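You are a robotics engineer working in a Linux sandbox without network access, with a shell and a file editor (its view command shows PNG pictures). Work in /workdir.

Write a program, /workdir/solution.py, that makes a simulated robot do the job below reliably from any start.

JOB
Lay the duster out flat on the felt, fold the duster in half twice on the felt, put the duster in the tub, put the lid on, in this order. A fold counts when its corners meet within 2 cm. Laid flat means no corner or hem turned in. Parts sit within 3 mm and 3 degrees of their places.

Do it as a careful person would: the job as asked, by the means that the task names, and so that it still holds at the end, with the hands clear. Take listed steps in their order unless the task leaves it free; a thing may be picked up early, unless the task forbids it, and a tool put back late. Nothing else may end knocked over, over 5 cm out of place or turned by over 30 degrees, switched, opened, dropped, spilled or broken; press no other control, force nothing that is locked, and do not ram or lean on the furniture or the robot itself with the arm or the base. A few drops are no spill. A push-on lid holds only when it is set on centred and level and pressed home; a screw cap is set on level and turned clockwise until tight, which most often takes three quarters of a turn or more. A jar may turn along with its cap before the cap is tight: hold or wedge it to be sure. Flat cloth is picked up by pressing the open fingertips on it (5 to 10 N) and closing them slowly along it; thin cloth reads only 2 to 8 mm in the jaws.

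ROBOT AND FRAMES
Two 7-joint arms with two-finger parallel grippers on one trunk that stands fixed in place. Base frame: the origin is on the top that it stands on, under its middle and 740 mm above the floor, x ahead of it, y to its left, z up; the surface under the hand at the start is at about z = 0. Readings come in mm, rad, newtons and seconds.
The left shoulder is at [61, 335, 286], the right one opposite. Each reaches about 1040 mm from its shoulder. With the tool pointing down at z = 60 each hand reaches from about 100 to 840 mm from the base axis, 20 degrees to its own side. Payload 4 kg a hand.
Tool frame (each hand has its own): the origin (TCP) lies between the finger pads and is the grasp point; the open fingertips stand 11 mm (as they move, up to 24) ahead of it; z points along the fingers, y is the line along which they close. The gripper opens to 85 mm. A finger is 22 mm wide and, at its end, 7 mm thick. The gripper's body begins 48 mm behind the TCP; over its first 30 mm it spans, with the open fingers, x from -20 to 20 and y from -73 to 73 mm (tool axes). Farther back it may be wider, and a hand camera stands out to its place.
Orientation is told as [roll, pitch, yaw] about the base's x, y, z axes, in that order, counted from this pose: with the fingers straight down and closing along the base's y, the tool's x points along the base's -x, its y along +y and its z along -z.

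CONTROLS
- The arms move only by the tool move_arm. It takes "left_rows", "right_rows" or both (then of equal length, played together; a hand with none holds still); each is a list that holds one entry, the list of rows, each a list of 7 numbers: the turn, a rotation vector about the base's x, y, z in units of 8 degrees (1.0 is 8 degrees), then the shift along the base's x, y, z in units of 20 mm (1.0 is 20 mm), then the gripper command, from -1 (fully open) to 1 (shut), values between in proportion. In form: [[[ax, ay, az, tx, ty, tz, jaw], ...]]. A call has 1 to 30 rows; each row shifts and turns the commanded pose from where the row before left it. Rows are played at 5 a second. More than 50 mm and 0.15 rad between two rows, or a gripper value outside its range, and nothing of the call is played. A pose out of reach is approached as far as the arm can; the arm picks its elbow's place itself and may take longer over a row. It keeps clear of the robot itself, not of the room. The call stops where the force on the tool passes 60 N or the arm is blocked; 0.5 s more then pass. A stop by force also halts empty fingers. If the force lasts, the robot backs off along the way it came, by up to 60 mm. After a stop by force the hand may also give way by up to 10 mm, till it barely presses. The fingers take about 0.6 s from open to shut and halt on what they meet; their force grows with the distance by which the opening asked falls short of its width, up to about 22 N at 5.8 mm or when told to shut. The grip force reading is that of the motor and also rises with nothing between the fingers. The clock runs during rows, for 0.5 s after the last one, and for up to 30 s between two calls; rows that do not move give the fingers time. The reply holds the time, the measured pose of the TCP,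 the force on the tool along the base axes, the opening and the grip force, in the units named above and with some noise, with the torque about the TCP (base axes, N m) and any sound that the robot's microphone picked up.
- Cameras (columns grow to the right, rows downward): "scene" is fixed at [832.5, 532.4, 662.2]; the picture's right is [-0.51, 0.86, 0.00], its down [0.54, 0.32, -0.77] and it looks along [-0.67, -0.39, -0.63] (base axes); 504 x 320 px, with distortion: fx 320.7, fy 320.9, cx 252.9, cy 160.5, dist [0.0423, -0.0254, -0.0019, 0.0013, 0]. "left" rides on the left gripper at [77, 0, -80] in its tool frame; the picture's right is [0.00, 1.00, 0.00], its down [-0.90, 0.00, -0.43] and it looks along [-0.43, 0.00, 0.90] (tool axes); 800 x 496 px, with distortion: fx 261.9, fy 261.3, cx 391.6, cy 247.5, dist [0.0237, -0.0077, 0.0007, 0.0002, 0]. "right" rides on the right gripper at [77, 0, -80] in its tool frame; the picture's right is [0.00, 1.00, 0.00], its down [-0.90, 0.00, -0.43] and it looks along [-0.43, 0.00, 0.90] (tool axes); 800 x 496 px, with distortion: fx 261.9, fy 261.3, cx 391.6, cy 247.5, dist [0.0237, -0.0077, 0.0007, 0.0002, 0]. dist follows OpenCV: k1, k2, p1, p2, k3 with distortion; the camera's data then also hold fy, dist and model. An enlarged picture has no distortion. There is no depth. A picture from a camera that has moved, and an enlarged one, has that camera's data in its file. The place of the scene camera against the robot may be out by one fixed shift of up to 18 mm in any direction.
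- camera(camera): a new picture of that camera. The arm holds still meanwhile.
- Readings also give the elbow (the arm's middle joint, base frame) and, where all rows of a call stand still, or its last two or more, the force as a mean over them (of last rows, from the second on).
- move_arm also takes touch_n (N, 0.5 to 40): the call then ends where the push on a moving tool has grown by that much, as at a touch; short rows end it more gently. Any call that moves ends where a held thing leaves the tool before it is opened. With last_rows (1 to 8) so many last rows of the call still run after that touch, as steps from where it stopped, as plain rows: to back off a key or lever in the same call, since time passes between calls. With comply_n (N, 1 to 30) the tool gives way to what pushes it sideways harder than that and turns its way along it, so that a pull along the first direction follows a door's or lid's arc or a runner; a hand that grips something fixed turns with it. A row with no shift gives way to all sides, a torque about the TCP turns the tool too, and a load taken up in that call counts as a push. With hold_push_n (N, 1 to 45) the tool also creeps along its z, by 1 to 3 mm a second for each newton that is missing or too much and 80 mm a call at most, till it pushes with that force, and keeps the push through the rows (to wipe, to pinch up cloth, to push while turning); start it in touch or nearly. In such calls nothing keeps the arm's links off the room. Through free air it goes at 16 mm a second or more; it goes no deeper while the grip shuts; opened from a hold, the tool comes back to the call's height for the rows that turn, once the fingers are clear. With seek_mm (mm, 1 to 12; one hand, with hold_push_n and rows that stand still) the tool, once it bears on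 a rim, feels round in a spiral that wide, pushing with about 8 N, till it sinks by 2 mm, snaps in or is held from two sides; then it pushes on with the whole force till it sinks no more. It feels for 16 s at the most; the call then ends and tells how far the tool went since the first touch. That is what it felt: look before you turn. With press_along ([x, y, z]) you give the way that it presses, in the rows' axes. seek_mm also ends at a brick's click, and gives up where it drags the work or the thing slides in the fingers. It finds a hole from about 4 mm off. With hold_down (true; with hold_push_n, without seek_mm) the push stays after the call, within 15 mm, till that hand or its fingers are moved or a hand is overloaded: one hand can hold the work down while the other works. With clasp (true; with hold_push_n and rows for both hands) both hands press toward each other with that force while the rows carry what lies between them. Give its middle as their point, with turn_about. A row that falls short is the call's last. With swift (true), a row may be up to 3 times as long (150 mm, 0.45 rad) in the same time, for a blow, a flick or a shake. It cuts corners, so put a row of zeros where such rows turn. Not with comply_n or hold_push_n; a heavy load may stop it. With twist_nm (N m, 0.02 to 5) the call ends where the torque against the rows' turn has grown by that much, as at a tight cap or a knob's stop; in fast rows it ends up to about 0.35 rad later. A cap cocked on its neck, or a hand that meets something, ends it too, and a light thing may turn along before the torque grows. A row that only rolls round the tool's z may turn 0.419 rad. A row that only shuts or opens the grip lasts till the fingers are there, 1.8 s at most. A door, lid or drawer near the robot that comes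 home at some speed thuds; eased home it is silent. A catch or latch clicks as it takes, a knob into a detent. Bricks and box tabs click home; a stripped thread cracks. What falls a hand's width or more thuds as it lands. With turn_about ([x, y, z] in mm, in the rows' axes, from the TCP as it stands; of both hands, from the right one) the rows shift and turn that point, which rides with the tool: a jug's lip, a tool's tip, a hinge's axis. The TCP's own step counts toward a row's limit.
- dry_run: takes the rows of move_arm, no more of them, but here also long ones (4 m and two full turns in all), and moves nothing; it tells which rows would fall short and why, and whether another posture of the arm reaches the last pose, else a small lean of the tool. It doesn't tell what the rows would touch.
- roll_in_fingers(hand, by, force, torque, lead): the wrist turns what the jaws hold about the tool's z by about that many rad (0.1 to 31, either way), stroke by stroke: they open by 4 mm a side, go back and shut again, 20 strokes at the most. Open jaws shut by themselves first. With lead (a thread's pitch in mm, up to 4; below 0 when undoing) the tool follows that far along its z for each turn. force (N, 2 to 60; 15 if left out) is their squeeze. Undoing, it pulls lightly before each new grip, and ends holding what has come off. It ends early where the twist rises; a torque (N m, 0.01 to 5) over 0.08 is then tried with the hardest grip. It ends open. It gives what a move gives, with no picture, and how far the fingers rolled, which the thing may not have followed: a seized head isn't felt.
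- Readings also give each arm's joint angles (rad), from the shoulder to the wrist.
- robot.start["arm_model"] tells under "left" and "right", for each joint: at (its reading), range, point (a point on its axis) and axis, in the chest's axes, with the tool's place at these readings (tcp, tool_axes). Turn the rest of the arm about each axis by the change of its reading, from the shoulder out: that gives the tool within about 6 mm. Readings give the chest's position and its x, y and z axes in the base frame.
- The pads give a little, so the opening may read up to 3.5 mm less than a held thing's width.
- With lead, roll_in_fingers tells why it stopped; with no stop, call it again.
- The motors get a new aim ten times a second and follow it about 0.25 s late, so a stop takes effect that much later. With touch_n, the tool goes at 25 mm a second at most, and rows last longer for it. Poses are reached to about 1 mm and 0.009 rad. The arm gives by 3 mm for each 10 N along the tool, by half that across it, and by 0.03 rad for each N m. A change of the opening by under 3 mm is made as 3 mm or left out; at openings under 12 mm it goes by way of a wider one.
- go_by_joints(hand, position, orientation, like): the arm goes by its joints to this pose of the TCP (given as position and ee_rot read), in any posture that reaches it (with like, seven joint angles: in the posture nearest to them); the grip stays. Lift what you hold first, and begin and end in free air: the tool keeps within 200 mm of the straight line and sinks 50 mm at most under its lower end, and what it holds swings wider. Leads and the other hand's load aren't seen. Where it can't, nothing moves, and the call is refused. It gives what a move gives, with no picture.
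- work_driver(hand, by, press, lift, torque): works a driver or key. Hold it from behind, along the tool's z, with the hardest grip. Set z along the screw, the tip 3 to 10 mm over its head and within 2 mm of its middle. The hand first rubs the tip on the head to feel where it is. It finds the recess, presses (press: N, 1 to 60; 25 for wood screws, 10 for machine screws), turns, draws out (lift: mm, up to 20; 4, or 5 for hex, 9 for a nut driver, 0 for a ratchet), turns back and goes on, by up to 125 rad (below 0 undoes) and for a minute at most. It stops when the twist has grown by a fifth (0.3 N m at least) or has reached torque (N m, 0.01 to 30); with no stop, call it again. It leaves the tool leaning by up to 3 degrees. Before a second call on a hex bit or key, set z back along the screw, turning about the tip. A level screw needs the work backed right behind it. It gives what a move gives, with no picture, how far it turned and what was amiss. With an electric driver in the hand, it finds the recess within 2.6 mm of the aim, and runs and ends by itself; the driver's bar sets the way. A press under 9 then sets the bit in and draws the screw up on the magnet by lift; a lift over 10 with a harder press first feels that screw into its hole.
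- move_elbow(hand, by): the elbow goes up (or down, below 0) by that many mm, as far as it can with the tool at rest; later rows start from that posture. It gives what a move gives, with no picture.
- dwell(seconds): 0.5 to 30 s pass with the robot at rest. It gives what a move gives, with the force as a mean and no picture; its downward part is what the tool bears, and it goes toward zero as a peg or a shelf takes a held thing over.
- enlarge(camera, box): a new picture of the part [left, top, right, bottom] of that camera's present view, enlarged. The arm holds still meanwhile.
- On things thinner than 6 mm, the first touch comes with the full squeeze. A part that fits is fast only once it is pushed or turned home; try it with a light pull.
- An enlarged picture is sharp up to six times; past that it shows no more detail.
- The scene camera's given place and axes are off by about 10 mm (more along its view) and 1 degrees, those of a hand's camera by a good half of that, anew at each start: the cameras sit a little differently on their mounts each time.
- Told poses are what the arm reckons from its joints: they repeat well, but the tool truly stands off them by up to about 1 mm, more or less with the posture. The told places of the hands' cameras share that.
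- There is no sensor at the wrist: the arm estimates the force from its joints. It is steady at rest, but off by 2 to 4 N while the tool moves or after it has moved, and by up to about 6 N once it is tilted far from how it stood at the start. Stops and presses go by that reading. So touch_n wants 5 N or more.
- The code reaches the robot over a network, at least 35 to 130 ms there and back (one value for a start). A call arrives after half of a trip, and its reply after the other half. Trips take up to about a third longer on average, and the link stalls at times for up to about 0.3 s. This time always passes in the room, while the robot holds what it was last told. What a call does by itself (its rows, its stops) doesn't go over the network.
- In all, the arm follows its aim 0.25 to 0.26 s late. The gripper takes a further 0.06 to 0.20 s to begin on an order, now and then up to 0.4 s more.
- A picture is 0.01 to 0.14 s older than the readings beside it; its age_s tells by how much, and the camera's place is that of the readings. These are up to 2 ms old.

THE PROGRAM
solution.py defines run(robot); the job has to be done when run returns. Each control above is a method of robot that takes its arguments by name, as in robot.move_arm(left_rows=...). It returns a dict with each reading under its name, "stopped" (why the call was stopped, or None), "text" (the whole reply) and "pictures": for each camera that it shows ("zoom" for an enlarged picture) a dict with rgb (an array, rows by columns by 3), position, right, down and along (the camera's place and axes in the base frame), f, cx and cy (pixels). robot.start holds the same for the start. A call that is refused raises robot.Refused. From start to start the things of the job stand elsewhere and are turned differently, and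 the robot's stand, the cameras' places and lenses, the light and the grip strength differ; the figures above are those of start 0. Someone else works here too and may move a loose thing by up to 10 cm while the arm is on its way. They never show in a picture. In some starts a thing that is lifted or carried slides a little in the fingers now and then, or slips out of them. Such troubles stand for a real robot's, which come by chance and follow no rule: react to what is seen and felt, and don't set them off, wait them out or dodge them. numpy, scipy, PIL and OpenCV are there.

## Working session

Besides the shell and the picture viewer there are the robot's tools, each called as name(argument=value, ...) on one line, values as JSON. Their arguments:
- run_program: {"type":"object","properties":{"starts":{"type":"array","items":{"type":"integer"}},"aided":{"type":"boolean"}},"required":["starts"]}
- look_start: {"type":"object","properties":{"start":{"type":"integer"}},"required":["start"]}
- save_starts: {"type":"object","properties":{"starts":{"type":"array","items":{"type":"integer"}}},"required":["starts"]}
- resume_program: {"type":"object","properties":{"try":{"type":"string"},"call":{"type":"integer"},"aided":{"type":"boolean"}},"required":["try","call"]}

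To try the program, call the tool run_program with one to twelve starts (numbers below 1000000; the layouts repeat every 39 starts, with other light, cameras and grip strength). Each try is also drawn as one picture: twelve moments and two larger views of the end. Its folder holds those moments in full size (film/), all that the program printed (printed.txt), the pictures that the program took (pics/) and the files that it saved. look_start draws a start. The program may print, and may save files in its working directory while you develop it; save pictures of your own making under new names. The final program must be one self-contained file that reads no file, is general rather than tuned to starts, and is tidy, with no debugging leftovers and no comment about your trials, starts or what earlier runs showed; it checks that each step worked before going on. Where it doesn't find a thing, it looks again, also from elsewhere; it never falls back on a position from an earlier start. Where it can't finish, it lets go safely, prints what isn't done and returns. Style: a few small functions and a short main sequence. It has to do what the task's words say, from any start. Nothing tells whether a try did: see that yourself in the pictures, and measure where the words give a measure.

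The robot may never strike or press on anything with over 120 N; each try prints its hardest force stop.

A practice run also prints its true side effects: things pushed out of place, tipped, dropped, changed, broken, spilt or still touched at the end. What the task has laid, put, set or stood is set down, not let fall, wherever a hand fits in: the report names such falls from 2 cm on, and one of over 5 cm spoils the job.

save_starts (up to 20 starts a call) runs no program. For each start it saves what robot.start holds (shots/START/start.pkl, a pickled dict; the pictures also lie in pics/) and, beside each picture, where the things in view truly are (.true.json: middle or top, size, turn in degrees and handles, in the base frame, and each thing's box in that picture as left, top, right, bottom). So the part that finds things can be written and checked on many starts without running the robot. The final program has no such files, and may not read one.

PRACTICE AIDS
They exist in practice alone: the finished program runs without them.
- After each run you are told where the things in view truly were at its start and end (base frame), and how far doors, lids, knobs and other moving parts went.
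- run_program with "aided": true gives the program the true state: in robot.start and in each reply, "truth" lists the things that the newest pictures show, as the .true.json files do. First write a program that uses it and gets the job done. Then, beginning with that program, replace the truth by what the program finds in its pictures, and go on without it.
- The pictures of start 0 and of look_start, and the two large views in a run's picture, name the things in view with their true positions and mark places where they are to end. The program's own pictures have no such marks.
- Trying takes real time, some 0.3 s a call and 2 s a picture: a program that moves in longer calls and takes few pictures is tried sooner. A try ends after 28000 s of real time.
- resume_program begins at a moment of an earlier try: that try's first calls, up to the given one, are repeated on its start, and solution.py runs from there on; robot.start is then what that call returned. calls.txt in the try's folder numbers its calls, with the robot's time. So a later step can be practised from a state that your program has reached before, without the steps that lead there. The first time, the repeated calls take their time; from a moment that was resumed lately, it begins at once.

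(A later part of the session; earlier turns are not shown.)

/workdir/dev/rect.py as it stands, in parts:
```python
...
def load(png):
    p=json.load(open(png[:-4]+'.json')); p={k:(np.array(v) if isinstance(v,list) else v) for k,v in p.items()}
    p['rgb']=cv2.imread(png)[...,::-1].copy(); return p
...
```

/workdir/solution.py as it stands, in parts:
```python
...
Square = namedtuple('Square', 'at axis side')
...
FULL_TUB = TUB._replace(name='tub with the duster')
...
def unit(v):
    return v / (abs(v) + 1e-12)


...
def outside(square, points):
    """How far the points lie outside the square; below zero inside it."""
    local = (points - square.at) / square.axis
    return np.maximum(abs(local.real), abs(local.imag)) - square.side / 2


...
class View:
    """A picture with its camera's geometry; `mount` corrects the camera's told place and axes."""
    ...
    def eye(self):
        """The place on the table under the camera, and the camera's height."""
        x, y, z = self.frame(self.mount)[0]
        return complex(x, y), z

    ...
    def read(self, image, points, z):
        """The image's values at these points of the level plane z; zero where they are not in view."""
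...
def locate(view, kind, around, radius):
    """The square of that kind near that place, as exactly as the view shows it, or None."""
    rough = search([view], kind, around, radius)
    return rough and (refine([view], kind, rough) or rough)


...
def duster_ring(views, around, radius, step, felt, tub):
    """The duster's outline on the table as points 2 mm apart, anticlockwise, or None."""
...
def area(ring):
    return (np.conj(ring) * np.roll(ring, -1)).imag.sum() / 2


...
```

View /workdir/view/c.png

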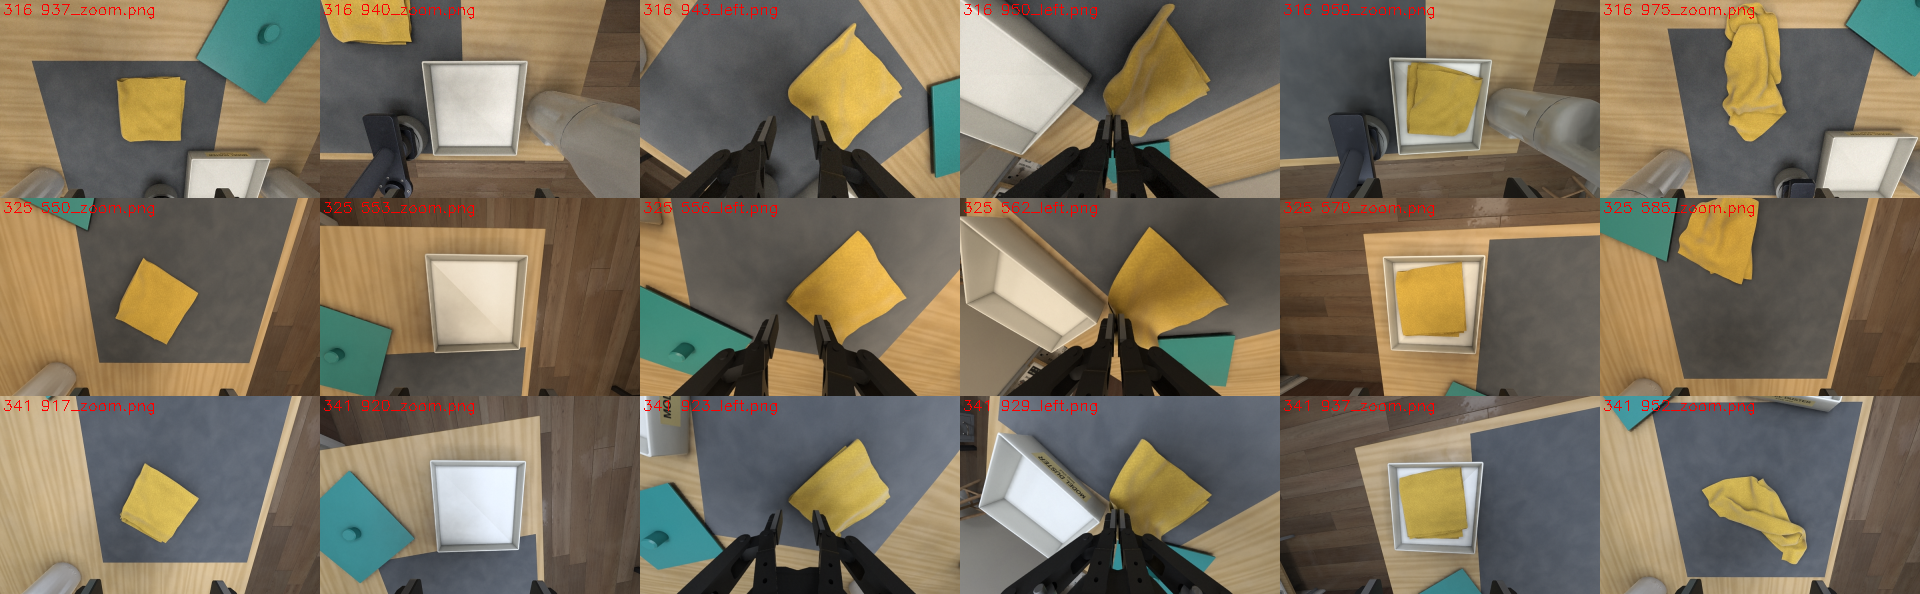

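```bash
cd /workdir; cat > /tmp/w.py <<'EOF'
import json
exec(open('/workdir/solution.py').read())
from PIL import Image
for s,n,tub,felt in ((316,959,64-166j,Square(160+70j,1,420)),(325,570,756+444j,None),(341,937,735+441j,None),(326,218,724+378j,None),(339,548,537+230j,Square(262+64j,unit(1+1j),420))):
    felt=felt or Square(474+276j,unit(1+1j),420)
    p=json.load(open(f'runs/150_start{s}/pics/{n}_zoom.json')); p=p.get('camera',p) if isinstance(p.get('camera'),dict) else p
    p={k:np.array(v) if isinstance(v,list) else v for k,v in p.items()}; p.setdefault('f',p.get('fx'))
    p['rgb']=np.asarray(Image.open(f'runs/150_start{s}/pics/{n}_zoom.png').convert('RGB'))
    v=View(p); t=locate(v,FULL_TUB,tub,60); ring=duster_ring([v],t.at,200,1.2,felt,None)
    sd=np.array(cv2.minAreaRect(np.float32(np.c_[ring.real,ring.imag]))[1]); foot,h=v.eye()
    print(s,'tub',round(t.side,1),'sides',sd.round(1),'scaled',(sd*190/t.side).round(1),'fill',round(area(ring)/sd.prod(),2),'rim',round(outside(t,ring+(foot-ring)*44/h).max(),1))
EOF
timeout 40 python /tmp/w.py
```

```text
316 tub 188.8 sides [164.6 155.2] scaled [165.6 156.2] fill 0.89 rim -6.1
325 tub 192.6 sides [155.9 161.7] scaled [153.8 159.5] fill 0.92 rim -10.9
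341 tub 182.4 sides [147.8 159. ] scaled [153.9 165.6] fill 0.92 rim -8.4
326 tub 188.7 sides [150.7 151.7] scaled [151.7 152.8] fill 0.95 rim -9.6
339 tub 185.7 sides [146.  151.1] scaled [149.4 154.6] fill 0.95 rim -14.5
```

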